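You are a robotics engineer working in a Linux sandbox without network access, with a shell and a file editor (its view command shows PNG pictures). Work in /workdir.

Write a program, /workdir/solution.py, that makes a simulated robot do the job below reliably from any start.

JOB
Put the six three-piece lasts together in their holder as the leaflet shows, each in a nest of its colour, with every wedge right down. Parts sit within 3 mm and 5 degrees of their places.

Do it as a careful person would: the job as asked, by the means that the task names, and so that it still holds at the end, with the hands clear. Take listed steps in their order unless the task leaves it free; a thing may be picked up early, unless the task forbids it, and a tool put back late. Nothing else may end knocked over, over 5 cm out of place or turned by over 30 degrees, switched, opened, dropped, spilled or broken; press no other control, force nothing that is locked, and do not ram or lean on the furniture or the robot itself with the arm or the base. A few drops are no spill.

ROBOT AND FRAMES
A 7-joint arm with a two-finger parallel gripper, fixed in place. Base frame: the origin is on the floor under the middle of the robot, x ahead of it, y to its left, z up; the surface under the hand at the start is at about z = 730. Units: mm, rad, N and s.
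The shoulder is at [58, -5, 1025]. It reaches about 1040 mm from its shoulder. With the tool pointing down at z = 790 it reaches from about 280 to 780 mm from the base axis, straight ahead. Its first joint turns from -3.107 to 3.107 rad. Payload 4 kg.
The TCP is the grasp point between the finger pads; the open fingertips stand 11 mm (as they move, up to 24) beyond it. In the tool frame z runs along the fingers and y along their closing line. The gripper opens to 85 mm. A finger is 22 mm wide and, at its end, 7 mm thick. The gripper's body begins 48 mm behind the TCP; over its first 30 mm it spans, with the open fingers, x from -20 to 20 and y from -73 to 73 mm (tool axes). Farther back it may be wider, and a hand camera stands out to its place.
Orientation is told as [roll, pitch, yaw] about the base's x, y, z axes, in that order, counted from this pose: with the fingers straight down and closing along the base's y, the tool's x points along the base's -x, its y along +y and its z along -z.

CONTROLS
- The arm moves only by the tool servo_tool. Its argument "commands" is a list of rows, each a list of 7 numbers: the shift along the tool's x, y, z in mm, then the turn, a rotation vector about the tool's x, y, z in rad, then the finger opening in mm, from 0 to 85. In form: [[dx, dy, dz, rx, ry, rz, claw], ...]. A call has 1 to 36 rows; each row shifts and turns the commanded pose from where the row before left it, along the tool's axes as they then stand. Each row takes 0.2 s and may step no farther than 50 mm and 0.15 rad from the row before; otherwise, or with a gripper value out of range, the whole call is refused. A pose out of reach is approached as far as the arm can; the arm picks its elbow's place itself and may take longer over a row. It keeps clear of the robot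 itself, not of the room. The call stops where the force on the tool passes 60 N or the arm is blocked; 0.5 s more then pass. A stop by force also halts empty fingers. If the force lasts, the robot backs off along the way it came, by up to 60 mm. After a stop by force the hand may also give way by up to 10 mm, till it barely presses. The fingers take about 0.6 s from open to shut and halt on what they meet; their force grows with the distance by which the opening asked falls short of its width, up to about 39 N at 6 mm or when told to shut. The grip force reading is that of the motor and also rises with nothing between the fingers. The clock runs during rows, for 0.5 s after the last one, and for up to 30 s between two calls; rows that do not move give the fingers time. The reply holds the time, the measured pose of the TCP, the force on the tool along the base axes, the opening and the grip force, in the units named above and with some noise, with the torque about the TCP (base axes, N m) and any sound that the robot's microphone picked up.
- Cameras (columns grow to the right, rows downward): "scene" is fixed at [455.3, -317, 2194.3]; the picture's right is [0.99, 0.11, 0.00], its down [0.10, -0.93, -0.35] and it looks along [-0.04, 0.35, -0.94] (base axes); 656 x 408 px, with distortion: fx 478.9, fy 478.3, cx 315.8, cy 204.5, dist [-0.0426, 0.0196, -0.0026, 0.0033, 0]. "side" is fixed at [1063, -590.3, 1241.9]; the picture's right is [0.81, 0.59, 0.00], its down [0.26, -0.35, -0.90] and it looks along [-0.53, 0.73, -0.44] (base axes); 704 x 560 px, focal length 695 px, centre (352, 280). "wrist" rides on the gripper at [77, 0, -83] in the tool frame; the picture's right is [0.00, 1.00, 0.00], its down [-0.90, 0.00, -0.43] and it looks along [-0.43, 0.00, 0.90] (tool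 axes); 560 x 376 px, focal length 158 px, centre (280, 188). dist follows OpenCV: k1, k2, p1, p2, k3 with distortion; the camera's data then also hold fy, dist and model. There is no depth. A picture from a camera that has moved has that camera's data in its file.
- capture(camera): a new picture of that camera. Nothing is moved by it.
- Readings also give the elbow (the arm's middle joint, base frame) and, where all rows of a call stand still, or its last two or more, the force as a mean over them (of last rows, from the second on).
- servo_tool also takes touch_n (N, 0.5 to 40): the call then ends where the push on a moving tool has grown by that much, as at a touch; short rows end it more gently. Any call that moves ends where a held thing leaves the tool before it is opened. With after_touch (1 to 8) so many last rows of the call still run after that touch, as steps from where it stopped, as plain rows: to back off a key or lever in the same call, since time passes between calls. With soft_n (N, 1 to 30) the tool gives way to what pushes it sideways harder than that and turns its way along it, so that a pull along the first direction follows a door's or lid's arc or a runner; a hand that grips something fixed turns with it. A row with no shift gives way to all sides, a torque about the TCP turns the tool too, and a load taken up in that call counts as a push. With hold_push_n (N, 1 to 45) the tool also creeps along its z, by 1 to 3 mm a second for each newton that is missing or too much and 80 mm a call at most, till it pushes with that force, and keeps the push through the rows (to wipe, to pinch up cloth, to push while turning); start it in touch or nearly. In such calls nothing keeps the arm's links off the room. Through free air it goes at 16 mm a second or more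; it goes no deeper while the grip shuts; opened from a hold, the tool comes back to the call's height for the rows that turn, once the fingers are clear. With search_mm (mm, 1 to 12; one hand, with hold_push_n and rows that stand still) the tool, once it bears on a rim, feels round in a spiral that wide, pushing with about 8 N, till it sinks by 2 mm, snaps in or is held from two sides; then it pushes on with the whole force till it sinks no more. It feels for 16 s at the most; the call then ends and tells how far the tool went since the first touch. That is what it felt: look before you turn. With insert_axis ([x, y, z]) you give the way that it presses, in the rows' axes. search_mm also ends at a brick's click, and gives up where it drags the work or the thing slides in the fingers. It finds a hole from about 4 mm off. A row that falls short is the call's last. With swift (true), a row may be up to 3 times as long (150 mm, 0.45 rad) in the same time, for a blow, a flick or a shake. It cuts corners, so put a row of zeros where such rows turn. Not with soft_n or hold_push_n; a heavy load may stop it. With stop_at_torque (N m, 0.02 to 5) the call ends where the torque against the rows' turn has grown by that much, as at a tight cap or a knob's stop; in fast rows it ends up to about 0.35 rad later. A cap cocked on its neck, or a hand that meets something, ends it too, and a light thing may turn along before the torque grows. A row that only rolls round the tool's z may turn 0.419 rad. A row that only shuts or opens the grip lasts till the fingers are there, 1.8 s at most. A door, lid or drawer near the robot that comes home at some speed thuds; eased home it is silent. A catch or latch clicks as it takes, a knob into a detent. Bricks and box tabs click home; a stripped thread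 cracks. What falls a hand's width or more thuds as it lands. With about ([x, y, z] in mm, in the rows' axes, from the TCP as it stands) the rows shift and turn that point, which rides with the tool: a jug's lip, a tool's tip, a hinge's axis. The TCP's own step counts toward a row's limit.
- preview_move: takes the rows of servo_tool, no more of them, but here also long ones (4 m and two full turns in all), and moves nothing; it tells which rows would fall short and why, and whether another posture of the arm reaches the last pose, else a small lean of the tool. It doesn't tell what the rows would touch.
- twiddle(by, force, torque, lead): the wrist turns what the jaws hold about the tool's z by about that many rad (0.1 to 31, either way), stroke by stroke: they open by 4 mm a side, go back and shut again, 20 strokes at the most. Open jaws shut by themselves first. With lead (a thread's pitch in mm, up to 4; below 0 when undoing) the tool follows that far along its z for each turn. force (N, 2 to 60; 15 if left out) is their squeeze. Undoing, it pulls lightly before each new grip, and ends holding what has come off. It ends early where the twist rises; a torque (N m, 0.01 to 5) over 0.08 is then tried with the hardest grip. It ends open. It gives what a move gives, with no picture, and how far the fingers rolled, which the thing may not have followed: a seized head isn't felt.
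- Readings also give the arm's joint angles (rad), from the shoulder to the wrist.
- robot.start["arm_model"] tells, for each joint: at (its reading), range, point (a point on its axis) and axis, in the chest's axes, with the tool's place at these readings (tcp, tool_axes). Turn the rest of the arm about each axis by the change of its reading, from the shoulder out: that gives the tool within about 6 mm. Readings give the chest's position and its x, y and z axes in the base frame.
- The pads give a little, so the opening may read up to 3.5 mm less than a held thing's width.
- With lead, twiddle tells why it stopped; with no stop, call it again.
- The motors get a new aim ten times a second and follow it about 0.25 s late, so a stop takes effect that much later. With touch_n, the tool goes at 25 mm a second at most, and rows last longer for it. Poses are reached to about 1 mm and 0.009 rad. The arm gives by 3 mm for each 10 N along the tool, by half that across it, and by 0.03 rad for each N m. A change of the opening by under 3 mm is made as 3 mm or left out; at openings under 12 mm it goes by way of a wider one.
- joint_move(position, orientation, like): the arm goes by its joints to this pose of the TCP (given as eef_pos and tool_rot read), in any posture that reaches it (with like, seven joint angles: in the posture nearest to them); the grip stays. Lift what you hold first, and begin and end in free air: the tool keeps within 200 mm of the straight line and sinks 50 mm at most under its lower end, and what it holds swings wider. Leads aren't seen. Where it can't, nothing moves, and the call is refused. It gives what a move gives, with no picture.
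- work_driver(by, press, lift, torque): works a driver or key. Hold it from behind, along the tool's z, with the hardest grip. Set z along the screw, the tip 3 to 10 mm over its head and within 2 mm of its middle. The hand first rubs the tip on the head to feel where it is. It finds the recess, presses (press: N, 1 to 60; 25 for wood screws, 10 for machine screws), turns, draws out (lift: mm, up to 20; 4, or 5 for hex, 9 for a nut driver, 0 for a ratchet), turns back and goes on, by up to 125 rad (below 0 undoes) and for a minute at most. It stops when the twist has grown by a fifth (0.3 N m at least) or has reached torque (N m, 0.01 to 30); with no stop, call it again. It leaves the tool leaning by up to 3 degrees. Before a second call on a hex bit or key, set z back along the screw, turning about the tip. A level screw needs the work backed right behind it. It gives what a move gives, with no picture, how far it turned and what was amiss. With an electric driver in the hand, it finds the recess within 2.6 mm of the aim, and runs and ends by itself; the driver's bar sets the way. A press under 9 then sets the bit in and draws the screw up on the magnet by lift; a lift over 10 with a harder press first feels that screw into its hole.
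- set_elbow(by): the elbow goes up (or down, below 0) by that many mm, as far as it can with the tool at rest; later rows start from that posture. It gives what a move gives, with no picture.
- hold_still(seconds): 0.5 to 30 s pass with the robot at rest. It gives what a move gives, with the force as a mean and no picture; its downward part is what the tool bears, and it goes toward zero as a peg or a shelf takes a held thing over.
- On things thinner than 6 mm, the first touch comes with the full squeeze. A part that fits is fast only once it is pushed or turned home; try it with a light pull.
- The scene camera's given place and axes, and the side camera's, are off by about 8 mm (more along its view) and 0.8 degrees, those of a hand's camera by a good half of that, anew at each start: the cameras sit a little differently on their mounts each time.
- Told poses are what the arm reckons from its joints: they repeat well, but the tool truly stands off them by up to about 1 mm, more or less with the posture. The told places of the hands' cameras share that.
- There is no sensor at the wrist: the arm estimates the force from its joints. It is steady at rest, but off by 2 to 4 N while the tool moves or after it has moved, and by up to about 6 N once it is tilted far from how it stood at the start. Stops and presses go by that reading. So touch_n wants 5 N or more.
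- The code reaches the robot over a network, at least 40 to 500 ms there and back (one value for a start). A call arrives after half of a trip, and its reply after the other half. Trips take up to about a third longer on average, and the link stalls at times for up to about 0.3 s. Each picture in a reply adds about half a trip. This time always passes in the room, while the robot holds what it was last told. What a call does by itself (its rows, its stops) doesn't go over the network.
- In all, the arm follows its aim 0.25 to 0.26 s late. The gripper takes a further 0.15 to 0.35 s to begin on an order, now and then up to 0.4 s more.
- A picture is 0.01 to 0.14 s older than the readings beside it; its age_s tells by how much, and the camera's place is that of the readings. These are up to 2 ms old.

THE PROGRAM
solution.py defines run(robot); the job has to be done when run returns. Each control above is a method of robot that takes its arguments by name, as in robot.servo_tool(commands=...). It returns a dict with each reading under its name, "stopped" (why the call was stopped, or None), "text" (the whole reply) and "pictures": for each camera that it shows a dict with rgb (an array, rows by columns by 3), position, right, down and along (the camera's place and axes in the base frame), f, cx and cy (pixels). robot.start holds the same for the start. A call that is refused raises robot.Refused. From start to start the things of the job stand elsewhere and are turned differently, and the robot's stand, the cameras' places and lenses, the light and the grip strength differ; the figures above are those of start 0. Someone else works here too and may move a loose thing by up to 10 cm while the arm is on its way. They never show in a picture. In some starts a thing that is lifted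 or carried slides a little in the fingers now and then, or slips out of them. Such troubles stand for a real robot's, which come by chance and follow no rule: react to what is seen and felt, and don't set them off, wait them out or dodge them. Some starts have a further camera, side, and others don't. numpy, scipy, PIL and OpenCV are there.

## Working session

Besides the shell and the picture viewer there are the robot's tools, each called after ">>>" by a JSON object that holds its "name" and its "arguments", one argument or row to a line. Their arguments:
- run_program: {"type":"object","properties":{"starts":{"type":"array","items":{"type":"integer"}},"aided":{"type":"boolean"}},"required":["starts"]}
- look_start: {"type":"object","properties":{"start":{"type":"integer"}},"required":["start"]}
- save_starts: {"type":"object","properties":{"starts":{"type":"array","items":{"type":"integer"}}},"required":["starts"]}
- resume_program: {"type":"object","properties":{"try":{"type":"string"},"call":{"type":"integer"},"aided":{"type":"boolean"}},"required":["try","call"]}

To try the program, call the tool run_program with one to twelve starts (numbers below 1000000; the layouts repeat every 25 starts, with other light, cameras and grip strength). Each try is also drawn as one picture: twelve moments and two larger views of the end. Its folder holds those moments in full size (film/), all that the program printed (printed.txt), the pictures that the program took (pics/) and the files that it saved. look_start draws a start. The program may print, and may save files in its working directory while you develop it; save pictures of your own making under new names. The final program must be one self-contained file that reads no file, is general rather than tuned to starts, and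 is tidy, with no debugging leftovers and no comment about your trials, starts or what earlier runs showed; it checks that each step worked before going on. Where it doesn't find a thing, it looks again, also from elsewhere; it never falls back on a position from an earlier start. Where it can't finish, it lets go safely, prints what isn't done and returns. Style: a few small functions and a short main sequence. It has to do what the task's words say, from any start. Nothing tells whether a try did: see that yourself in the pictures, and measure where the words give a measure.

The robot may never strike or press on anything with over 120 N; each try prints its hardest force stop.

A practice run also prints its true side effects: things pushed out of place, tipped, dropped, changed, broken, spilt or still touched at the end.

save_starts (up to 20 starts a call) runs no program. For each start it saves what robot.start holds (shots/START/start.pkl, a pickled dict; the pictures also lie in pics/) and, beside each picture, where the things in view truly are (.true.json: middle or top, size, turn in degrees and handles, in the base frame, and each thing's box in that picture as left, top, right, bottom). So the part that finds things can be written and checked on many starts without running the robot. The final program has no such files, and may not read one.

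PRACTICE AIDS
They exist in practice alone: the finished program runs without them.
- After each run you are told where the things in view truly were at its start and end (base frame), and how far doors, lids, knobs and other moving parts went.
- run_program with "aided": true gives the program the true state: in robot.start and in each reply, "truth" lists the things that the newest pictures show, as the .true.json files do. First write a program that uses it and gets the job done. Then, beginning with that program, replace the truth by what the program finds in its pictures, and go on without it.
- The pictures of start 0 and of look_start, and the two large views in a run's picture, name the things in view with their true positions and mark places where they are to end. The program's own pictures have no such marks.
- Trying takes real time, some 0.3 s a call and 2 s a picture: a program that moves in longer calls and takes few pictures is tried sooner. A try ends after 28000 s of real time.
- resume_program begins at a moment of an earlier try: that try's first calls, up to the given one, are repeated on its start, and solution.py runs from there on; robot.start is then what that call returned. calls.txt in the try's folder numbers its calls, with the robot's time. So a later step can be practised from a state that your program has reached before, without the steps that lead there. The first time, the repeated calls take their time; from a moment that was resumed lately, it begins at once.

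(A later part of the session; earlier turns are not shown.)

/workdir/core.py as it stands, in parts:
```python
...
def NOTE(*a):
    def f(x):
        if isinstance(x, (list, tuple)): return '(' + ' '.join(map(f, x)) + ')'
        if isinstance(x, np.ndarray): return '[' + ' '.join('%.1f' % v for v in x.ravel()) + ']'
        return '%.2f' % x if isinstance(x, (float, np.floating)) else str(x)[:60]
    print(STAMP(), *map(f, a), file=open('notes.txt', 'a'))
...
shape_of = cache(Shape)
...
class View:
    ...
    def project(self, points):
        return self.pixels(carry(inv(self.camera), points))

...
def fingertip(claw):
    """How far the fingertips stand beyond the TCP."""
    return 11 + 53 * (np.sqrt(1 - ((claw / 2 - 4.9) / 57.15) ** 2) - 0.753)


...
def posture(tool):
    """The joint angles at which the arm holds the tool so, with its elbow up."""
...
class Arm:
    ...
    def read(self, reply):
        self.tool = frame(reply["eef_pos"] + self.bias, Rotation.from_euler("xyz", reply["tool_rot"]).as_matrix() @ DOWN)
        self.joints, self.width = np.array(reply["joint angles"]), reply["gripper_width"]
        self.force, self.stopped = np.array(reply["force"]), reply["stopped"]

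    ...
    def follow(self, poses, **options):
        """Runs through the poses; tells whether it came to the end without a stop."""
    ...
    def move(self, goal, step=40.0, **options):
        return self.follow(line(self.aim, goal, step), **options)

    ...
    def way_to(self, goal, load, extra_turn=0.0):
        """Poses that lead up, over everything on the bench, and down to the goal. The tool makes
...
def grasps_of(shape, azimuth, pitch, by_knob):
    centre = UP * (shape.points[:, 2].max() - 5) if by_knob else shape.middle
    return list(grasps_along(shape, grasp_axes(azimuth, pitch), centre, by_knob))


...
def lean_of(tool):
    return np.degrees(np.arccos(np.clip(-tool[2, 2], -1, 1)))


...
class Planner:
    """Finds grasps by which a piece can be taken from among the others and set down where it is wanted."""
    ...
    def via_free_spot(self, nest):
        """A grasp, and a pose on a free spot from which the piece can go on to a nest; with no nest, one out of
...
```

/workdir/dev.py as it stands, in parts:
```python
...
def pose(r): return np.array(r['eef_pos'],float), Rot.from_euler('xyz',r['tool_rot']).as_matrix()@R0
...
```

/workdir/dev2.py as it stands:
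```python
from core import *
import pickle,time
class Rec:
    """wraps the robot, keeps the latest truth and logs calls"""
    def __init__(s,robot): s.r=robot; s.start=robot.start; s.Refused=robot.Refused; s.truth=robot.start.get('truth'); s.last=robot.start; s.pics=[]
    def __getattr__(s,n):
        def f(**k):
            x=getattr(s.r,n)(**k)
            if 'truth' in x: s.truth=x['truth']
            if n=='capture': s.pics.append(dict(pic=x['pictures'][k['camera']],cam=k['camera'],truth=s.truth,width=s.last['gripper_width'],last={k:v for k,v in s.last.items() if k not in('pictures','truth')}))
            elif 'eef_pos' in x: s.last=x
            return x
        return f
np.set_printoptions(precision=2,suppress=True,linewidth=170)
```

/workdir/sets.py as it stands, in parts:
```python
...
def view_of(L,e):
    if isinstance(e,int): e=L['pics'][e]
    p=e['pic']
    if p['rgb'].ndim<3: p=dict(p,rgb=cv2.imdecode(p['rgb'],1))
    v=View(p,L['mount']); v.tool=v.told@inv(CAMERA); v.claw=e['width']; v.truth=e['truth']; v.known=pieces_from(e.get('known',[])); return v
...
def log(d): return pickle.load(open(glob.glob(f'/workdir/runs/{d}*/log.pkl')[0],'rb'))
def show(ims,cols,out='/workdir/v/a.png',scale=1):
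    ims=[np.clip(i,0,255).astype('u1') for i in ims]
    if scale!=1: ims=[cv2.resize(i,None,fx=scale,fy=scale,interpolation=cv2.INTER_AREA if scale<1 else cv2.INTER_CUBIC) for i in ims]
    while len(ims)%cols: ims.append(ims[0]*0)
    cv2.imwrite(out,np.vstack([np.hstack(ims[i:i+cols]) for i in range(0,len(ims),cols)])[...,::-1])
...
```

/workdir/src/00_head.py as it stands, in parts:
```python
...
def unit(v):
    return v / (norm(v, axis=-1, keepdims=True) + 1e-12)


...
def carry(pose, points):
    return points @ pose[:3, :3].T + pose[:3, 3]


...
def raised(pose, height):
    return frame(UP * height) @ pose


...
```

View /workdir/v/a.png

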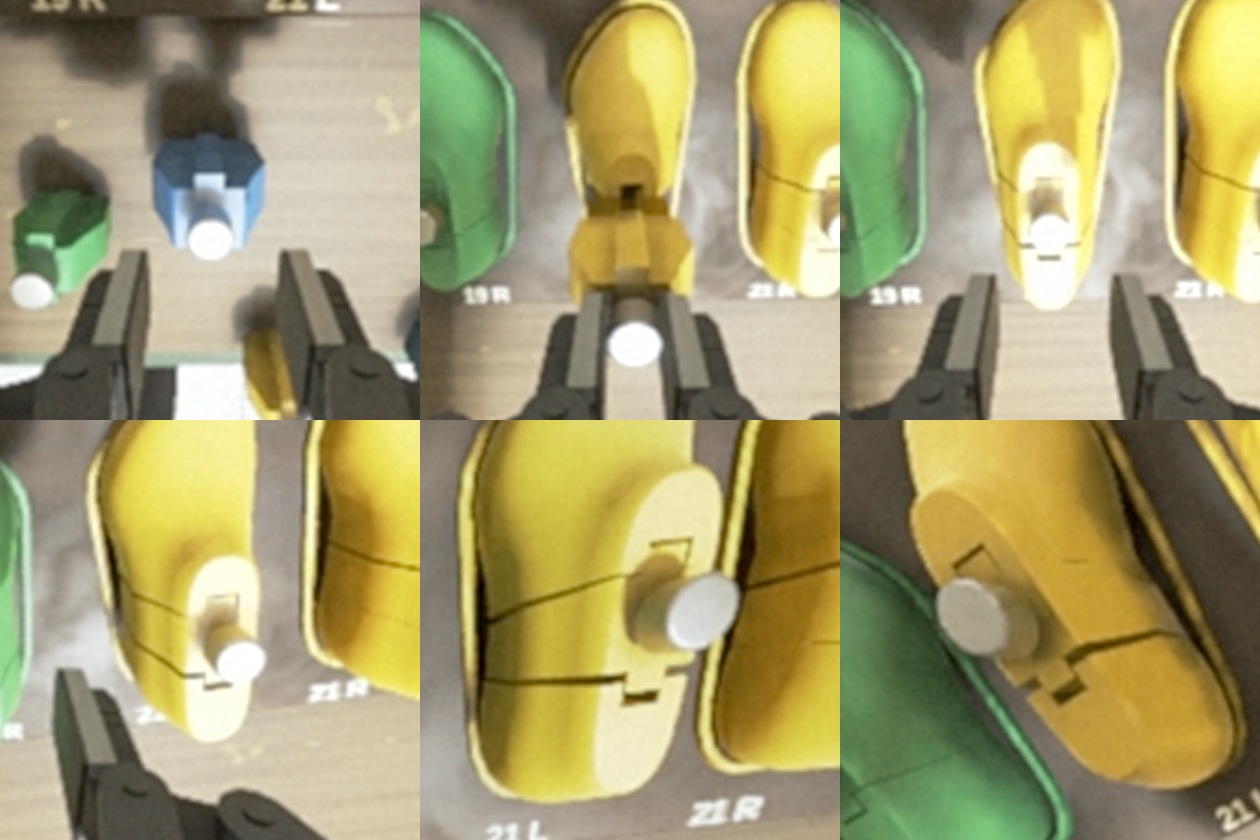

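```bash
cd /workdir && export OMP_NUM_THREADS=1 OPENBLAS_NUM_THREADS=1 && sed -n '26,200p' runs/016_start0/notes.txt | grep -v "anchor" | awk '!/hold/ || NR<12' | cut -c1-150; python3 - <<'E'
from sets import *
for s in (16,0,5,2):
    L=log(f'016_start{s}/'[:-1]); print(s,' '.join('%.1f'%e['last']['joint angles'][2] for e in L['pics'][:140:2]))
E
```

```text
49|162 low -3 [0.1 1.7 -0.2] 0.46 False [-2.9 0.5 4.0]
50|165 conf 0.43 [0.3 1.4 -0.0] 0.12
50|165 >> green right toe nest None [887.9 -83.0 756.0] lean 24.64 25.00 [315.7 542.5]
51|176 pre 0.83 [-0.8 -0.4 0.1] 0.13 False
51|181 grip 49.30 48.88 [-0.8 -0.3 -0.8]
52|182 hold 0.80 [0.4 0.1 0.0] [0.3 -0.3 0.3] 49.30
52|184 stop stopped in row 6: the held thing left the tool; the commande [438.8 -612.9 -2.0] 175.20 [-1.2 0.1 -0.3] [-0.1 1.2 -0.0 0.4 0.0 1.4 -0.0]
56|193 lost green heel 0.05 [805.3 -160.9 761.6]
56|193 new 16 ((green right toe 0.71 [760.3 -150.6 759.0] -0.61) (green heel 0.68 [849.1 -221.8 748.1] -0.03))
56|193 >> yellow left toe nest None [889.1 73.1 757.7] lean 24.57 25.00 [329.4 511.7]
57|214 pre 0.85 [-0.5 -0.3 0.6] 0.19 False
57|219 grip 69.80 70.37 [0.2 -2.2 -0.8]
60|234 low -3 [-0.7 0.2 0.9] 0.14 True [0.4 1.8 -0.2]
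61|237 conf 0.86 [-0.2 -0.7 0.0] 0.28
61|237 >> yellow left toe nest 2 [348.9 541.0 757.3] lean 4.81 5.00 [578.1 291.6]
62|242 pre 0.85 [0.5 0.1 0.8] 0.11 False
62|248 grip 51.50 52.56 [1.1 -0.7 1.5]
65|258 low -3 [-0.4 -0.0 0.9] 0.41 True [1.1 0.0 0.6]
66|260 conf 0.71 [0.1 -0.4 0.0] 0.36
66|260 >> blue left toe nest None [631.8 -44.8 759.4] lean 0.38 0.00 [286.3 466.7]
67|291 pre 0.91 [-0.9 -0.5 -0.1] 0.18 False
67|296 grip 77.20 75.60 [0.5 -0.2 3.1]
70|314 low -3 [-0.0 0.2 3.7] 0.23 True [-0.2 -1.1 0.4]
71|316 conf 0.85 [0.7 -1.3 -0.0] 0.98
71|316 >> blue left toe nest 4 [307.0 497.6 758.6] lean 0.11 0.01 [695.1 173.3]
72|321 pre 0.84 [0.3 0.2 0.2] 0.33 False
72|326 grip 53.60 53.16 [-0.8 -0.3 -0.9]
75|338 low -3 [0.6 1.1 0.6] 0.33 True [-1.2 0.4 -1.1]
76|340 conf 0.58 [-0.1 0.2 0.0] 0.49
76|340 >> blue heel nest None [723.1 -185.0 765.4] lean 0.19 0.00 [321.6 522.7]
77|369 pre 0.81 [-1.5 -0.2 0.1] 0.20 False
77|375 grip 43.10 43.39 [0.3 1.4 0.0]
80|390 low -3 [-0.1 0.3 0.5] 0.14 False [-0.5 -0.1 1.6]
81|393 conf 0.79 [-0.0 -1.4 0.1] 0.49
81|393 >> green heel nest None [849.1 -221.8 748.1] lean 28.44 27.82 [269.1 429.5]
82|405 pre 0.85 [-1.0 -0.2 -0.7] 0.38 False
82|410 grip 38.80 38.57 [-0.9 -1.0 0.3]
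85|426 low -3 [0.1 -0.1 0.6] 0.20 False [-0.8 -0.7 4.2]
86|429 conf 0.77 [-0.4 -2.0 -0.5] 2.26
113|487 >> green right toe nest None [760.4 -150.0 759.5] lean 19.22 10.04 [672.8 -74.2]
114|502 pre 0.73 [-0.7 -0.6 0.0] 0.22 False
114|508 grip 48.00 64.04 [0.4 0.4 -1.1]
118|518 new 17 ((green right toe 0.74 [768.6 -147.3 758.8] -0.61))
118|518 >> green right toe nest None [768.6 -147.3 758.8] lean 19.54 10.04 [672.8 -74.2]
119|528 pre 0.77 [-0.3 -0.1 0.1] 0.23 False
119|534 grip 49.30 64.04 [-1.2 -0.4 2.3]
123|545 lost green right toe 0.15 [768.6 -147.3 758.8]
123|545 new 17 ((green right toe 0.71 [775.0 -141.8 759.0] -0.62))
150|602 >> green right toe nest None [775.0 -141.9 758.6] lean 19.24 10.04 [672.8 -74.2]
151|614 pre 0.78 [-0.5 0.3 0.1] 0.13 False
151|620 grip 49.60 64.04 [-0.8 -0.4 0.8]
155|633 new 17 ((green right toe 0.72 [778.1 -134.7 759.5] -0.61))
155|633 >> green right toe nest None [778.1 -134.7 759.5] lean 11.17 12.01 [678.1 -66.7]
156|642 pre 0.87 [-0.5 -0.0 0.3] 0.11 False
156|648 grip 45.90 64.04 [-1.6 0.0 1.2]
160|663 lost green right toe 0.11 [778.1 -134.7 759.5]
160|663 new 17 ((green right toe 0.74 [787.2 -126.7 760.0] -0.68))
187|716 >> green right toe nest None [787.8 -126.2 759.7] lean 19.51 24.12 [719.7 -25.0]
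188|728 pre 0.69 [-0.9 0.1 -0.2] 0.20 False
188|733 grip 50.50 50.20 [0.3 -0.7 -2.3]
191|745 low -3 [0.0 1.9 0.3] 0.29 False [-1.7 -1.0 0.1]
192|748 conf 0.17 [2.1 -1.2 0.1] 0.65
196|756 new 17 ((green right toe 0.71 [726.5 -35.8 759.8] -0.61))
196|756 >> yellow wedge nest None [640.9 35.0 767.0] lean 0.40 0.00 [491.2 145.6]
197|766 pre 0.74 [-0.5 -0.5 0.2] 0.17 False
197|769 grip 14.90 13.71 [0.0 1.1 0.4]
200|778 low -3 [-0.4 1.2 2.7] 0.34 True [-0.3 1.4 0.0]
201|781 conf 0.73 [-0.4 1.5 0.0] 0.47
201|781 >> green right toe nest None [726.5 -35.8 759.8] lean 2.48 24.64 [630.0 -32.8]
202|786 pre 0.85 [-1.2 -0.2 0.0] 0.27 False
202|792 grip 69.80 69.13 [0.3 0.3 -1.1]
205|804 low -3 [-0.0 -0.6 -0.5] 0.33 True [-0.8 -1.8 0.1]
206|806 conf 0.30 [0.9 -0.2 -0.8] 2.16
210|816 lost green right toe 0.27 [647.0 -38.1 767.6]
210|816 new 17 ((green right toe 0.69 [642.3 -38.7 759.3] -0.64))
210|816 >> green right toe nest None [642.3 -38.7 759.3] lean 1.04 24.64 [630.0 -32.8]
211|825 pre 0.83 [-1.0 -0.2 0.2] 0.64 False
211|830 grip 69.80 69.13 [-0.2 0.0 -0.3]
214|841 low -3 [-0.5 -0.4 0.1] 0.15 False [-2.2 -1.2 5.3]
215|844 conf 0.27 [0.7 -0.2 -0.7] 1.02
219|854 new 17 ((green right toe 0.69 [643.9 -39.8 759.4] -0.63))
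219|854 >> green right toe nest None [643.9 -39.8 759.4] lean 8.94 19.78 [634.9 -25.0]
220|863 pre 0.68 [-0.6 0.1 -0.3] 0.35 False
220|868 grip 69.80 69.13 [-0.1 -1.0 0.6]
223|880 low -3 [0.2 1.4 0.1] 0.16 False [-1.9 -0.3 2.1]
224|882 conf 0.18 [0.1 0.7 -1.5] 1.87
224|883 stop None [34.2 -71.7 -3.6] 63.30 [-1.3 0.9 -1.0] [-0.1 1.4 -0.3 0.1 0.2 2.0 1.2]
224|883 unwind [-0.1 1.4 -0.3 0.1 0.2 2.0 1.2]
224|884 stop None [274.9 -176.2 -220.8] 0.16 [-1.2 0.9 -1.1] [-0.1 1.4 -0.3 0.1 0.2 2.1 1.2]
228|900 lost green right toe 0.31 [647.0 -38.1 767.6]
228|900 new 17 ((green right toe 0.67 [646.6 -34.4 759.6] -0.63))
228|900 >> green right toe nest None [646.6 -34.4 759.6] lean 8.87 19.78 [630.0 -32.8]
229|908 pre 0.58 [-0.5 0.1 -0.5] 0.20 False
229|913 grip 69.10 69.13 [-0.8 -0.5 -0.7]
229|914 stop stopped in row 3: the held thing left the tool; the commande [0.2 -0.1 0.4] 0.12 [-0.1 -1.2 -1.2] [-0.3 0.9 -0.4 1.3 0.2 0.9 1.0]
234|926 new 17 ((green right toe 0.65 [655.7 -47.2 759.3] -0.64))
234|926 >> yellow heel nest None [535.4 8.2 764.3] lean 0.33 0.00 [436.4 547.8]
235|956 pre 0.81 [-0.1 -0.5 0.1] 0.28 False
235|962 grip 40.90 40.62 [0.9 1.5 -2.1]
238|974 low -3 [-0.2 -0.7 3.1] 0.20 True [1.3 0.0 0.7]
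239|976 conf 0.69 [-1.6 -0.6 0.2] 1.18
266|1034 >> green right toe nest None [655.6 -47.2 759.7] lean 7.33 19.78 [558.5 63.3]
267|1049 pre 0.78 [-0.8 -0.4 -0.2] 0.27 False
267|1054 grip 69.80 69.13 [-1.0 0.2 -2.4]
270|1067 low -3 [-0.6 0.4 -0.1] 0.20 False [-1.5 0.8 3.0]
271|1070 conf 0.36 [-0.0 -0.6 1.3] 1.95
275|1079 lost green right toe 0.28 [576.2 60.9 767.6]
275|1079 new 17 ((green right toe 0.75 [571.5 58.0 759.8] -0.62))
275|1079 >> green wedge nest None [577.9 134.2 765.2] lean 0.71 0.00 [647.0 -38.1]
276|1090 pre 0.69 [-0.3 -0.2 -0.1] 0.31 False
276|1094 grip 14.90 13.81 [0.5 1.3 -0.9]
279|1106 low -3 [0.0 0.8 0.7] 0.21 False [-1.3 1.5 4.3]
280|1108 conf 0.65 [0.4 1.2 -0.0] 0.15
280|1108 >> blue wedge nest None [489.5 67.8 769.1] lean 0.45 0.00 [731.9 -122.8]
281|1115 pre 0.77 [0.2 0.0 -0.4] 0.17 False
281|1119 grip 14.90 13.57 [1.6 0.4 -1.9]
16 0.0 0.3 0.5 0.9 0.7 0.8 0.7 0.7 0.6 0.7 0.8 0.8 0.8 0.8 0.9 0.9 0.8 0.3 0.6 0.6 0.5 0.4 0.4 0.5 0.6 0.7 0.7 0.7 0.7 0.6 0.4 0.4 0.4 0.4 0.2 0.4 -0.1 0.4 0.4 0.3 0.3 0.6 0.2 0.2 0.2
0 -1.0 -0.6 -0.4 0.1 -0.0 -0.1 -0.1 -0.2 -0.3 -0.3 -0.2 -0.0 0.0 0.1 0.0 -0.1 -0.4 -0.5 0.3 -0.2 0.3 -0.2 -0.1 -0.1 -0.2 -0.0 -0.1 -0.0 0.1 -0.8 -0.8 -0.2 -0.2 0.4 -0.6 -0.6 -0.2 -0.2 0.3 -0.4 -0.4 -0.4 -0.4 -0.1 -0.2 -0.3 -0.3 -0.4 -0.4 -0.3 -0.1 -0.1 -0.0 -0.1 -0.3 -0.5 -0.6 -0.2 -0.2 -0.4 -0.3 -0.2 -0.3 -0.3 -0.4 -0.5 -0.6 -0.5 -0.3 -0.2
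5 -0.0 0.2 0.4 0.9 0.7 0.7 0.7 0.6 0.5 0.6 0.7 0.8 0.8 0.8 0.8 0.9 0.7 0.2 0.2 0.3 -0.0 0.3 0.1 0.3 0.3 0.3 0.3 0.3 0.2 0.2 0.4 0.9 0.3 0.4 0.3 0.6 0.1 0.3 0.2 0.2 -0.0 0.2 0.1 0.2 0.2 0.2 0.3 0.3 0.2 0.1 0.4 0.2 0.3 0.1 0.1 0.1 0.2 0.0 0.1 0.1 -0.0 0.2 0.0 0.7 0.7 0.0 0.1 -0.0 -0.8 -0.8
2 0.4 -0.7 -0.5 0.1 -0.0 -0.1 -0.2 -0.3 -0.4 -0.4 -0.2 -0.0 0.0 0.1 0.0 -0.1 -0.5 -0.6 -0.3 -0.3 -0.3 -0.3 -0.3 -0.4 -0.3 -0.5 -0.3 -0.3 -0.3 -0.2 -0.5 0.4 0.4 -0.3 -0.5 -0.5 -0.4 -0.3 -0.4 -0.5 -0.3 -0.5 -0.4 -0.4 -0.4 -0.9 -0.5 -0.4 0.1 -0.3 -0.2 -0.4 -0.4 0.3 -0.4 -0.4 -0.4 -0.4 -0.4 -0.3 -0.2 -0.3 -0.5 -0.4 -0.3 -0.4 -0.5 -0.4 -0.4 -0.5
```

```bash
cd /workdir && export OMP_NUM_THREADS=1 OPENBLAS_NUM_THREADS=1 && cat > t1.py <<'E'
from sets import *
L=log('016_start0'); H=L['holder']
ims=[]
for k in (50,51,113,155,187,188,190,191,201,202,204,205):
    v=view_of(L,k); p=[p for p in v.known if p.shape.name=='green right toe'][0]
    c=v.project(p.middle) if k not in(51,188,190,202,204) else np.array([280,215]); n=330; sc=1.7
    ims.append(cv2.warpAffine(255*(v.rgb/255)**.75,np.array([[sc,0,n/2-sc*c[0]],[0,sc,n/2-sc*c[1]]]),(n,n),flags=cv2.INTER_CUBIC))
show(ims,4)
# stable poses
rng=np.random.default_rng(0)
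for name in ('right toe','heel','wedge'):
  for col in (0,2):
    sh=shape_of(name,col); P=sh.outer-sh.middle
    res=[]
    for d in unit(rng.normal(size=(400,3))):
        for s in np.geomspace(.03,.002,400):
            p=P[(P@d).argmax()]; g=p-d*(p@d); d=unit(d-s*unit(g))
        res.append(np.r_[d,(P@d).max()])
    res=np.array(res); used=np.zeros(len(res),bool); print(name,col)
    out=[]
    for i in range(len(res)):
        if used[i]: continue
        m=(res[:,:3]@res[i,:3]>.985)&~used; used|=m; out.append((m.mean(),res[m].mean(0)))
    for p,r in sorted(out,key=lambda x:-x[0]): print('   %.2f'%p,r)
E
python3 t1.py
```

```text
right toe 0
   0.25 [ 0.55  0.53  0.64 20.41]
   0.23 [-0.   -0.   -1.   16.83]
   0.20 [-0.94 -0.    0.34 21.09]
   0.13 [-0.   -1.    0.05 26.05]
   0.07 [-0.85  0.19  0.49 21.12]
   0.04 [-0.08  0.63  0.77 21.63]
   0.04 [ 0.29  0.62  0.72 20.75]
   0.02 [-0.38  0.55  0.74 22.1 ]
   0.01 [ 0.7   0.41  0.58 20.86]
   0.01 [-0.62  0.41  0.66 22.04]
right toe 2
   0.29 [-0.   -0.   -1.   19.35]
   0.20 [ 0.54  0.54  0.64 23.4 ]
   0.14 [-0.94 -0.01  0.33 24.11]
   0.11 [-0.86  0.17  0.47 24.17]
   0.08 [-0.   -1.    0.05 29.57]
   0.07 [ 0.7   0.41  0.59 23.92]
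   0.04 [-0.08  0.63  0.77 24.82]
   0.04 [ 0.25  0.63  0.73 23.92]
   0.01 [-0.38  0.55  0.74 25.35]
   0.01 [-0.64  0.4   0.65 25.26]
   0.00 [ 0.09  0.64  0.76 24.42]
   0.00 [ 0.8   0.28  0.53 24.53]
   0.00 [-0.75  0.31  0.58 24.83]
heel 0
   0.19 [-0.97 -0.25  0.04 18.19]
   0.19 [ 0.    1.    0.05 16.48]
   0.18 [ 0.97 -0.25  0.04 18.19]
   0.11 [-0.92 -0.23  0.33 18.64]
   0.09 [ 0.92 -0.21  0.33 18.64]
   0.05 [ 0.15 -0.95  0.27 19.58]
   0.05 [ 0.   -0.   -1.   22.44]
   0.03 [-0.15 -0.96  0.24 19.58]
   0.03 [ 0.  -0.   1.  28.9]
   0.03 [ 0.4  -0.89  0.23 19.51]
   0.03 [-0.39 -0.88  0.28 19.52]
   0.02 [ 0.61 -0.74  0.3  19.42]
   0.01 [-0.61 -0.74  0.3  19.43]
heel 2
   0.20 [-0.    1.    0.05 18.66]
   0.16 [-0.97 -0.25  0.04 20.85]
   0.15 [ 0.97 -0.24  0.04 20.85]
   0.13 [ 0.92 -0.21  0.33 21.36]
   0.09 [ 0.   -0.   -1.   25.72]
   0.09 [-0.92 -0.21  0.33 21.36]
   0.04 [-0.   -0.    1.   33.01]
   0.04 [ 0.4  -0.89  0.23 22.48]
   0.04 [-0.15 -0.95  0.26 22.57]
   0.03 [ 0.15 -0.96  0.24 22.57]
   0.02 [-0.39 -0.88  0.26 22.49]
   0.01 [-0.61 -0.74  0.3  22.35]
   0.01 [ 0.61 -0.74  0.3  22.35]
wedge 0
   0.16 [ 0.    1.   -0.05 13.15]
   0.15 [-0.01 -1.   -0.05 13.18]
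   0.10 [ 0.29  0.96 -0.05 13.86]
   0.10 [-0.28  0.96 -0.05 13.86]
   0.09 [ 0.26 -0.96 -0.05 13.83]
   0.09 [-0.28 -0.96 -0.05 13.86]
   0.07 [-1.    0.   -0.07 18.87]
   0.07 [ 0.95  0.    0.3  18.63]
   0.07 [ 1.   -0.   -0.07 18.87]
   0.07 [-0.95 -0.    0.3  18.62]
   0.04 [-0.   -0.   -1.   25.19]
   0.01 [-0.   -0.    1.   40.03]
wedge 2
   0.28 [-0.05 -0.99 -0.05 14.48]
   0.27 [-0.    1.   -0.05 14.47]
   0.09 [ 0.16 -0.98 -0.05 14.81]
   0.08 [ 0.94  0.    0.33 21.17]
   0.07 [-1.   -0.   -0.06 21.6 ]
   0.06 [ 1.    0.   -0.06 21.6 ]
   0.05 [-0.94  0.    0.33 21.18]
   0.04 [ 0.   0.  -1.  28.7]
   0.03 [-0.21  0.98 -0.05 14.93]
   0.03 [ 0.21  0.98 -0.05 14.94]
   0.01 [ 0.    0.    1.   43.81]
```

View /workdir/v/a.png

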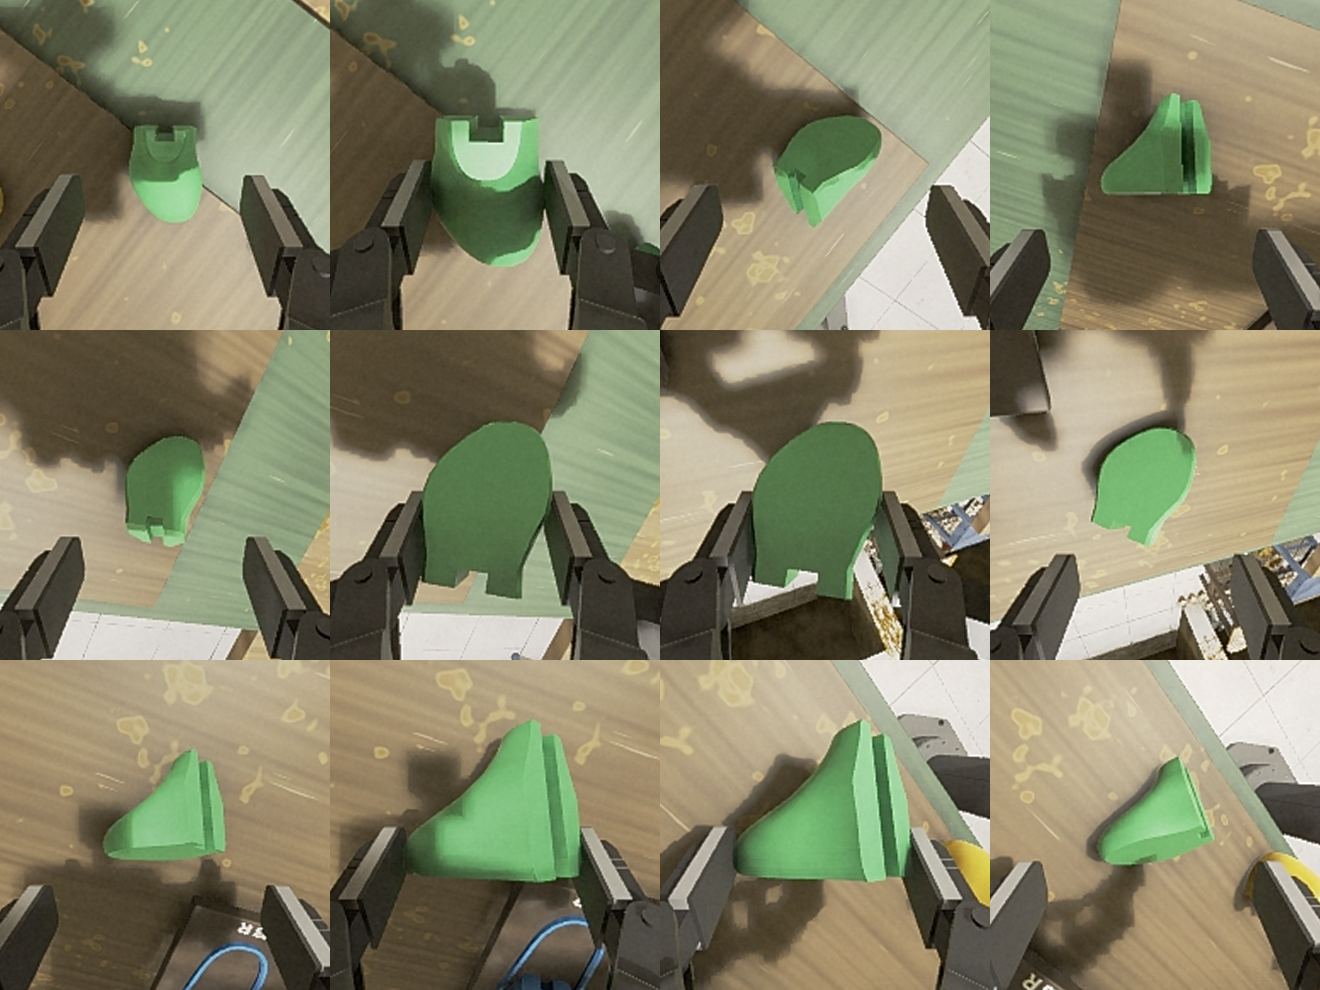

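```bash
cd /workdir && export OMP_NUM_THREADS=1 OPENBLAS_NUM_THREADS=1 && cat > t1.py <<'E'
from sets import *
L=log('016_start0'); H=L['holder']
for k,f in ((113,1),(155,4),(187,5),(201,6),(219,8),(228,9)):
    v=view_of(L,k); p=[p for p in v.known if p.shape.name=='green right toe'][0]
    g,T=Planner(H,p,[q for q in v.known if q is not p],f).via_free_spot(1)
    s=carry(inv(g.tool),p.shape.skin); tip=fingertip(g.width)
    cov=(np.abs(s[:,0])<11)&(np.abs(s[:,2]-tip+18)<18); s=s[cov]
    a=s[s[:,1]>s[:,1].max()-.7]; b=s[s[:,1]<s[:,1].min()+.7]
    print(k,'down',-p.pose[2,:3],'w',round(g.width,1),'cost',round(g.cost,1),'close',g.tool[:3,1],'tip',round(tip),'A',a.mean(0),len(a),'B',b.mean(0),len(b),carry(g.tool,a.mean(0)),carry(g.tool,b.mean(0)),'->',-T[2,:3])
E
python3 t1.py; cat t_drop.py
```

```text
113 down [0.6  0.52 0.61] w 64.0 cost 5.2 close [-0.77  0.64  0.  ] tip 18 A [ 8.17 31.69 12.6 ] 3 B [ -1.13 -31.75   1.76] 9 [-22.25  59.05  10.1 ] [17.75  8.04 15.14] -> [0.46 0.8  0.38]
155 down [0.6  0.51 0.61] w 64.0 cost 7.6 close [ 0.77 -0.64 -0.  ] tip 18 A [ 2.5  31.75  4.08] 9 B [ -8.54 -31.69  13.14] 3 [17.75  8.04 15.14] [-22.25  59.05  10.1 ] -> [0.46 0.8  0.38]
187 down [0.43 0.6  0.68] w 50.2 cost 5.2 close [-0.98  0.17  0.  ] tip 21 A [ 7.53 24.75 17.28] 5 B [  6.53 -24.79  13.43] 9 [-24.43  43.37  11.42] [23.74 31.23  9.72] -> [0.46 0.8  0.38]
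201 down [0.6  0.51 0.61] w 69.1 cost 4.2 close [ 0.64 -0.77 -0.  ] tip 16 A [ 6.16 34.37  3.62] 3 B [ -0.09 -34.3   11.89] 3 [17.32  7.74  6.68] [-18.88  67.     7.22] -> [0.46 0.8  0.38]
219 down [0.59 0.51 0.63] w 69.1 cost 3.9 close [-0.64  0.77  0.  ] tip 16 A [-0.01 34.3  12.  ] 3 B [ -4.72 -34.37   2.76] 3 [-18.88  67.     7.22] [17.32  7.74  6.68] -> [0.46 0.8  0.38]
228 down [0.59 0.51 0.63] w 69.1 cost 3.9 close [-0.64  0.77  0.  ] tip 16 A [-0.01 34.3  12.  ] 3 B [ -4.72 -34.37   2.76] 3 [-18.88  67.     7.22] [17.32  7.74  6.68] -> [0.46 0.8  0.38]
from t_plan import *
rng=np.random.default_rng(int(sys.argv[1]))
DOWNS={'toe':[(1,0,0),(-1,0,0),(0,-1,0),(0,.6,.8)],'heel':[(1,0,0),(-1,0,0),(0,1,0),(0,-1,0),(0,0,1)],'wedge':[(1,0,0),(0,1,0)]}
for it in range(int(sys.argv[2])):
    s=rng.integers(25); b=bench_truth(s); kind=KINDS[it%3]
    for k in KINDS[:it%3]:
        for n in range(6):
            p=next((p for p in b.loose() if p.shape is shape_for(k,n)),None)
            if p: p.pose=nest_pose(b.holder,n)
            else: b.pieces.append(Piece(shape_for(k,n),nest_pose(b.holder,n)))
    p=rng.choice([p for p in b.loose() if p.shape.kind==kind]); nest=[n for n in range(6) if shape_for(kind,n) is p.shape][0]
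    down=DOWNS[kind][rng.integers(len(DOWNS[kind]))]
    for _ in range(200):
        l=np.array([rng.uniform(-420,420),rng.uniform(-240,-100) if kind=='wedge' else rng.uniform(-240,70),0]); l[2]=floor_z(l)
        P=frame(carry(b.holder,l),turn('z',rng.uniform(0,360)))@p.shape.resting(np.array(down,float)); p.pose=P
        if floor_z(l,40)==floor_z(l,-40) and l[2]<0 and norm(P[:2,3])<850 and Planner(b.holder,p,b.others(p)).others.query(p.outer)[0].min()>3: break
    out=f'{s} {p.shape.name} {down} up{p.pose[2,2]:.2f} r{norm(p.middle[:2]):.0f}:'; t=time.time(); ok=False
    for step in range(4):
        pl=Planner(b.holder,p,[q for q in b.others(p)])
        if pl.into_nest(p.pose,nest): ok=True; break
        w=pl.via_free_spot(nest)
        if not w:
            near=[q for q in b.loose() if q is not p and norm(q.middle-p.middle)<140]
            if not near: break
            out+=f' clear{len(near)}'; b.pieces=[q for q in b.pieces if q not in near]; continue
        out+=f' {lean_of(p.pose@w[0].tool):.0f}>{lean_of(w[1]@w[0].tool):.0f} w{w[0].width:.0f} c{w[0].cost:.0f} up{w[1][2,2]:.1f};'; p.pose=w[1]
    print('ok  ' if ok else 'FAIL',out,f'{time.time()-t:.0f}s',flush=True)
```

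```bash
cd /workdir
grep capture runs/016_start16/calls.txt | sed -n '88,90p'; tail -5 runs/016_start16/calls.txt; cat > solution.py <<'E'
import sys; sys.path.insert(0,'/workdir')
from sets import *
def run(robot):
    robot=Rec(robot); arm=Arm(robot); arm.claw=0
    L=log('016_start16'); v=view_of(L,89); goal=v.tool
    NOTE(arm.joints,posture(arm.tool))
    way=arm.way_to(goal,np.zeros((1,3))+[0,0,50]); start=arm.aim
    for i in range(0,len(way),3):
        arm.follow(way[i:i+3]); NOTE(i,arm.tool[:3,3],lean_of(arm.tool),arm.joints,posture(arm.tool),np.array(robot.last['elbow']))
    for by in (100,300):
        t=robot.last['time']; arm.read(robot.set_elbow(by=by)); NOTE(by,arm.tool[:3,3],arm.joints,np.array(robot.last['elbow']),robot.last['time']-t); print(robot.last['text'])
    arm.move(raised(arm.aim,10)); NOTE(arm.tool[:3,3],arm.joints)
    way=arm.way_to(start,np.zeros((1,3))+[0,0,50])
    for i in range(0,len(way),3):
        arm.follow(way[i:i+3]); NOTE(i,arm.tool[:3,3],lean_of(arm.tool),arm.joints,posture(arm.tool),np.array(robot.last['elbow']))
E
```

```text
205 321.5 s capture
210 329.7 s capture
212 336.4 s capture
210 329.7 s capture
211 336.2 s servo_tool
212 336.4 s capture
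213 342.8 s servo_tool
214 344.5 s servo_tool
```

>>> {"name": "resume_program", "arguments": {
  "try": "016_start16",
  "call": 210,
  "aided": true
}}

```text
start 16: the program ran to its end; ended at 366 s after 23 calls; force stops 0; side effects: tl yellow left toe is still touched; picture: runs/017_start16/film.png
truly, at the start (base frame, mm): left last toe middle [295.0, 542.0, 761.0], turned 54.0 degrees; last heel middle [974.0, -20.0, 765.0], turned 170.0 degrees; last wedge middle [612.0, 86.0, 772.0], turned -159.0 degrees; right last toe middle [820.0, -48.0, 765.0], turned 44.0 degrees; last heel middle [299.0, 372.0, 765.0], turned -6.0 degrees; last wedge middle [442.0, 237.0, 772.0], turned -46.0 degrees; left last toe middle [953.0, -126.0, 763.0], turned -78.0 degrees; last heel middle [345.0, 176.0, 767.0], turned -111.0 degrees; last wedge middle [479.0, 92.0, 774.0], turned 111.0 degrees; right last toe middle [380.0, 410.0, 767.0], turned -40.0 degrees; last heel middle [724.0, -56.0, 767.0], turned 18.0 degrees; last wedge middle [629.0, -16.0, 774.0], turned 129.0 degrees; left last toe middle [877.0, -247.0, 760.0], turned -120.0 degrees; last heel middle [226.0, 431.0, 769.0], turned -28.0 degrees; last wedge middle [530.0, 57.0, 776.0], turned -41.0 degrees; right last toe middle [467.0, 497.0, 769.0], turned -42.0 degrees
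truly, at the end (base frame, mm): left last toe middle [527.0, 403.0, 781.0], turned -45.0 degrees; last heel middle [974.0, -20.0, 765.0], turned 170.0 degrees; last wedge middle [612.0, 86.0, 772.0], turned -159.0 degrees; right last toe middle [585.0, 345.0, 781.0], turned -45.0 degrees; last heel middle [299.0, 372.0, 765.0], turned -6.0 degrees; last wedge middle [442.0, 237.0, 772.0], turned -46.0 degrees; left last toe middle [954.0, -125.0, 797.0], turned -78.0 degrees; last heel middle [345.0, 176.0, 767.0], turned -111.0 degrees; last wedge middle [479.0, 92.0, 774.0], turned 111.0 degrees; right last toe middle [703.0, 229.0, 783.0], turned -45.0 degrees; last heel middle [724.0, -56.0, 767.0], turned 18.0 degrees; last wedge middle [629.0, -16.0, 774.0], turned 129.0 degrees; left last toe middle [764.0, 168.0, 785.0], turned -45.0 degrees; last heel middle [226.0, 431.0, 769.0], turned -28.0 degrees; last wedge middle [530.0, 57.0, 776.0], turned -41.0 degrees; right last toe middle [821.0, 112.0, 785.0], turned -45.0 degrees
time: 347.2
eef_pos: [440.3, 510.9, 870.1]
tool_rot: [-0.005, 0.766, 2.768]
force: [-3.0, 0.9, 1.9]
wrist_torque: [0.2, -0.02, 0.04]
gripper_width: 51.2
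finger_force: 26.3
joint angles: [1.653, 1.105, 0.88, 1.18, 0.009, 1.025, -1.545]
elbow: [37.1, 378.3, 1209.1]
chest position: [-0.2, 0.0, 1024.9]
chest axes: [[1.0, 0.0, 0.0], [0.0, 1.0, 0.0], [0.0, 0.0, 1.0]]
time: 349.4
eef_pos: [440.3, 510.8, 870.0]
tool_rot: [-0.007, 0.763, 2.768]
force: [-2.7, 1.5, 0.4]
wrist_torque: [0.08, 0.0, -0.13]
gripper_width: 51.2
finger_force: 26.4
joint angles: [1.424, 0.984, 0.328, 1.168, 0.555, 1.107, -1.881]
elbow: [117.1, 346.8, 1255.9]
out of reach, approached as far as the arm can: row 1
chest position: [-0.2, 0.0, 1024.9]
chest axes: [[1.0, 0.0, 0.0], [0.0, 1.0, 0.0], [0.0, 0.0, 1.0]]
```

```bash
cd /workdir && cat runs/017_start16/notes.txt | cut -c1-170
```

```text
 [-0.2 1.4 0.2 0.5 -0.7 0.8 0.5] [-0.2 1.3 0.0 0.5 -0.4 0.8 0.5]
 0 [941.6 -124.4 881.8] 38.30 [-0.2 1.3 0.2 0.4 -0.6 0.9 0.4] [-0.2 1.3 0.0 0.4 -0.4 0.9 0.4] [453.0 -85.1 1148.1]
 3 [897.5 -69.3 882.5] 38.40 [-0.1 1.0 0.3 0.9 -0.7 0.7 0.5] [-0.2 1.0 0.0 0.9 -0.4 0.6 0.4] [424.0 -29.1 1234.9]
 6 [833.3 13.3 880.9] 38.63 [0.1 0.9 0.3 1.3 -0.7 0.4 0.5] [-0.0 0.9 0.0 1.3 -0.2 0.3 0.1] [381.0 36.0 1293.9]
 9 [767.0 97.3 882.0] 39.19 [0.4 0.8 0.4 1.6 -0.7 0.2 0.3] [0.2 0.8 0.0 1.6 0.6 0.2 -0.9] [333.0 112.0 1324.8]
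 12 [701.3 180.1 881.1] 39.88 [0.8 0.8 0.7 1.7 -0.7 0.2 0.1] [0.4 0.7 0.0 1.7 1.2 0.3 -1.7] [267.0 210.0 1325.0]
 15 [635.6 262.1 880.8] 40.54 [1.3 0.9 1.0 1.8 -0.8 0.3 -0.2] [0.7 0.7 0.0 1.7 1.2 0.5 -1.9] [171.9 313.1 1283.0]
 18 [570.7 346.3 881.5] 41.50 [1.6 1.1 1.3 1.7 -0.7 0.6 -0.6] [0.9 0.7 0.0 1.6 1.1 0.7 -2.0] [76.9 373.1 1219.9]
 21 [504.7 429.2 878.8] 42.82 [1.7 1.2 1.4 1.5 -0.7 0.8 -0.9] [1.1 0.8 0.0 1.5 0.9 1.0 -2.0] [9.0 395.0 1162.0]
 24 [438.8 513.2 879.5] 43.89 [1.8 1.3 1.4 1.2 -0.6 1.2 -1.1] [1.3 1.0 0.0 1.1 0.8 1.2 -2.0] [-15.1 403.9 1118.0]
 27 [438.8 512.8 869.1] 43.89 [1.8 1.3 1.4 1.2 -0.6 1.1 -1.2] [1.3 1.0 0.0 1.1 0.8 1.2 -2.0] [-15.0 404.9 1111.9]
 100 [439.4 512.4 869.8] [1.7 1.1 0.9 1.2 0.0 1.0 -1.5] [37.1 378.3 1209.1] 2.30
 300 [439.4 512.3 869.7] [1.4 1.0 0.3 1.2 0.6 1.1 -1.9] [117.1 346.8 1255.9] 2.20
 [439.1 512.7 879.3] [1.4 1.0 0.3 1.2 0.6 1.1 -1.9]
 0 [504.3 429.8 880.3] 42.54 [1.3 0.8 0.4 1.5 0.6 0.8 -1.8] [1.1 0.8 0.0 1.5 0.9 1.0 -2.0] [145.0 302.0 1305.1]
 3 [569.8 346.2 880.2] 41.57 [1.2 0.8 0.4 1.7 0.7 0.5 -1.8] [0.9 0.7 0.0 1.7 1.1 0.7 -2.0] [182.1 262.0 1330.0]
 6 [635.9 263.3 880.8] 40.62 [0.9 0.7 0.4 1.7 0.8 0.3 -1.6] [0.7 0.7 0.0 1.7 1.2 0.5 -1.9] [232.9 215.0 1342.1]
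 9 [701.6 179.8 881.9] 39.71 [0.6 0.7 0.2 1.7 0.8 0.2 -1.4] [0.4 0.7 0.0 1.7 1.2 0.3 -1.7] [293.0 139.1 1346.1]
 12 [766.3 96.7 880.8] 39.01 [0.1 0.8 -0.1 1.6 0.8 0.2 -1.0] [0.2 0.8 0.0 1.6 0.6 0.2 -0.9] [347.0 32.1 1330.9]
 15 [832.0 14.3 881.5] 38.51 [-0.3 0.9 -0.5 1.3 0.8 0.4 -0.6] [-0.0 0.9 0.0 1.3 -0.2 0.3 0.1] [382.1 -89.9 1281.0]
 18 [898.3 -69.6 882.7] 38.46 [-0.4 1.1 -0.7 0.9 0.7 0.6 -0.2] [-0.2 1.0 0.0 0.9 -0.4 0.6 0.4] [409.0 -157.0 1200.9]
 21 [942.7 -124.8 882.5] 38.15 [-0.3 1.4 -0.9 0.3 0.6 1.0 0.2] [-0.2 1.3 0.0 0.4 -0.4 0.9 0.4] [444.1 -144.0 1120.0]
 24 [942.6 -124.7 818.8] 38.15 [-0.4 1.4 -0.8 0.4 0.6 0.8 0.2] [-0.2 1.3 0.0 0.4 -0.4 0.8 0.4] [445.1 -154.9 1095.0]
 27 [942.0 -125.0 799.1] 38.15 [-0.4 1.4 -0.8 0.4 0.6 0.8 0.2] [-0.2 1.3 0.0 0.5 -0.4 0.8 0.5] [446.1 -156.9 1086.0]
```

```bash
cd /workdir && export OMP_NUM_THREADS=1 OPENBLAS_NUM_THREADS=1 && cat > t1.py <<'E'
from sets import *
import core
def twist(shape,g,th=.1):
    s=carry(inv(g.tool),shape.skin); tip=fingertip(g.width)
    s=s[(np.abs(s[:,0])<11)&(np.abs(s[:,2]-tip+18)<18)]; w=np.ptp(s[:,1])
    return np.array([(w-np.ptp(s[:,1]+s[:,::2]@(th*np.array([np.cos(a),np.sin(a)]))))/th/w for a in np.arange(8)*np.pi/4]).max()
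L=log('016_start0'); H=L['holder']
for k,f in ((113,1),(155,4),(187,5),(201,6),(219,8)):
    v=view_of(L,k); p=[p for p in v.known if p.shape.name=='green right toe'][0]
    g,T=Planner(H,p,[q for q in v.known if q is not p],f).via_free_spot(1)
    print(k,round(g.width,1),round(g.cost,1),round(twist(p.shape,g),3))
for name in ('right toe','heel','wedge'):
    sh=shape_of(name,0)
    for az in (0,10,20,30,40,60,70,80,90,100,110,120,140,160,170):
        print(name,az,[(p,round(g.width),round(g.cost,1),round(twist(sh,g),2)) for p in (0,30,90) for g in grasps_of(sh,az,p,False)[:1]].__repr__().replace('np.float64',''))
E
python3 t1.py
```

```text
113 64.0 5.2 0.212
155 64.0 7.6 0.243
187 50.2 5.2 0.036
201 69.1 4.2 0.144
219 69.1 3.9 0.134
right toe 0 [(0, 49, (3.3), (0.03)), (30, 50, (4.1), (0.12)), (90, 50, (3.2), (0.11))]
right toe 10 [(0, 49, (2.2), (0.09)), (30, 49, (2.1), (0.04)), (90, 49, (2.1), (0.03))]
right toe 20 [(0, 49, (3.2), (0.01)), (30, 47, (6.8), (-0.01)), (90, 51, (10.2), (0.4))]
right toe 30 [(0, 49, (6.8), (0.09)), (30, 55, (8.0), (0.24)), (90, 55, (6.6), (0.25))]
right toe 40 [(0, 57, (7.1), (0.11)), (30, 58, (5.5), (0.18)), (90, 58, (4.8), (0.2))]
right toe 60 [(0, 65, (3.7), (0.13)), (30, 65, (5.4), (0.15)), (90, 65, (3.6), (0.13))]
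right toe 70 [(0, 67, (1.9), (0.08)), (30, 67, (2.1), (0.05)), (90, 67, (2.4), (0.08))]
right toe 80 [(0, 67, (1.9), (0.05)), (30, 67, (3.7), (0.05)), (90, 67, (2.4), (0.06))]
right toe 90 [(0, 65, (2.0), (-0.01)), (30, 65, (2.2), (-0.1)), (90, 65, (2.0), (-0.06))]
right toe 100 [(0, 67, (3.4), (0.08)), (30, 68, (5.1), (0.2)), (90, 68, (4.7), (0.17))]
right toe 110 [(0, 71, (1.5), (0.08)), (30, 71, (1.6), (0.08)), (90, 71, (1.4), (0.08))]
right toe 120 [(0, 71, (1.3), (0.04)), (30, 71, (1.4), (0.02)), (90, 71, (1.5), (0.04))]
right toe 140 [(0, 66, (8.3), (0.25)), (30, 63, (8.1), (0.21)), (90, 66, (8.2), (0.31))]
right toe 160 [(0, 54, (6.0), (0.17)), (30, 54, (8.8), (0.27)), (90, 54, (8.8), (0.25))]
right toe 170 [(0, 45, (4.2), (-0.04)), (30, 52, (5.1), (0.17)), (90, 52, (6.5), (0.22))]
heel 0 [(0, 38, (1.4), (-0.23)), (30, 38, (1.3), (-0.19)), (90, 38, (1.4), (-0.23))]
heel 10 [(0, 40, (4.1), (0.22)), (30, 39, (4.2), (0.07)), (90, 38, (2.9), (-0.03))]
heel 20 [(0, 41, (3.8), (0.15)), (30, 41, (3.1), (0.12)), (90, 41, (4.9), (0.19))]
heel 30 [(0, 43, (3.0), (0.12)), (30, 43, (3.4), (0.13)), (90, 43, (3.2), (0.18))]
heel 40 [(0, 44, (1.1), (0.08)), (30, 44, (1.1), (0.02)), (90, 44, (1.3), (0.08))]
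heel 60 [(0, 44, (2.1), (0.12)), (30, 44, (2.1), (0.12)), (90, 44, (2.3), (0.12))]
heel 70 [(0, 41, (4.0), (0.13)), (30, 43, (5.3), (0.22)), (90, 43, (5.0), (0.2))]
heel 80 [(0, 39, (5.8), (0.02)), (30, 40, (6.7), (0.29)), (90, 41, (7.5), (0.31))]
heel 90 [(0, 38, (1.7), (-0.05)), (30, 38, (1.6), (-0.17)), (90, 38, (2.7), (-0.13))]
heel 100 [(0, 39, (6.0), (0.09)), (30, 39, (3.8), (0.15)), (90, 39, (6.6), (0.04))]
heel 110 [(0, 42, (4.0), (0.17)), (30, 43, (4.9), (0.19)), (90, 43, (4.9), (0.22))]
heel 120 [(0, 42, (2.7), (0.08)), (30, 44, (2.7), (0.1)), (90, 44, (1.9), (0.12))]
heel 140 [(0, 44, (1.2), (0.09)), (30, 44, (1.2), (0.12)), (90, 44, (1.3), (0.1))]
heel 160 [(0, 42, (3.9), (0.21)), (30, 41, (3.5), (0.14)), (90, 41, (3.4), (0.19))]
heel 170 [(0, 40, (3.6), (0.25)), (30, 40, (3.4), (0.28)), (90, 40, (3.5), (0.25))]
wedge 0 [(0, 38, (0.6), (-0.13)), (30, 38, (0.5), (-0.16)), (90, 38, (0.7), (-0.09))]
wedge 10 [(0, 40, (1.3), (0.18)), (30, 39, (1.6), (0.17)), (90, 40, (1.4), (0.18))]
wedge 20 [(0, 40, (0.6), (0.05)), (30, 40, (0.9), (0.03)), (90, 40, (0.6), (0.05))]
wedge 30 [(0, 40, (1.6), (0.13)), (30, 40, (1.8), (0.11)), (90, 40, (1.8), (0.13))]
wedge 40 [(0, 39, (6.6), (0.31)), (30, 39, (6.6), (0.28)), (90, 39, (6.8), (0.31))]
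wedge 60 [(0, 30, (12.4), (0.17)), (30, 29, (6.8), (0.05)), (90, 29, (7.4), (0.29))]
wedge 70 [(0, 29, (3.8), (-0.07)), (30, 29, (3.8), (-0.1)), (90, 28, (3.2), (-0.1))]
wedge 80 [(0, 29, (3.8), (0.08)), (30, 29, (3.6), (0.08)), (90, 27, (0.9), (0.07))]
wedge 90 [(0, 29, (3.8), (-0.16)), (30, 29, (3.6), (-0.12)), (90, 27, (2.1), (-0.13))]
wedge 100 [(0, 29, (3.6), (0.12)), (30, 29, (3.4), (0.14)), (90, 27, (0.6), (0.01))]
wedge 110 [(0, 30, (3.5), (0.06)), (30, 30, (3.2), (0.1)), (90, 28, (2.1), (0.03))]
wedge 120 [(0, 31, (12.6), (0.33)), (30, 30, (7.8), (0.23)), (90, 30, (6.4), (0.27))]
wedge 140 [(0, 39, (6.3), (0.3)), (30, 31, (2.7), (0.11)), (90, 39, (6.3), (0.3))]
wedge 160 [(0, 41, (0.2), (0.01)), (30, 41, (0.3), (0.01)), (90, 41, (0.3), (0.01))]
wedge 170 [(0, 40, (1.2), (0.19)), (30, 40, (1.2), (0.18)), (90, 40, (1.4), (0.19))]
```

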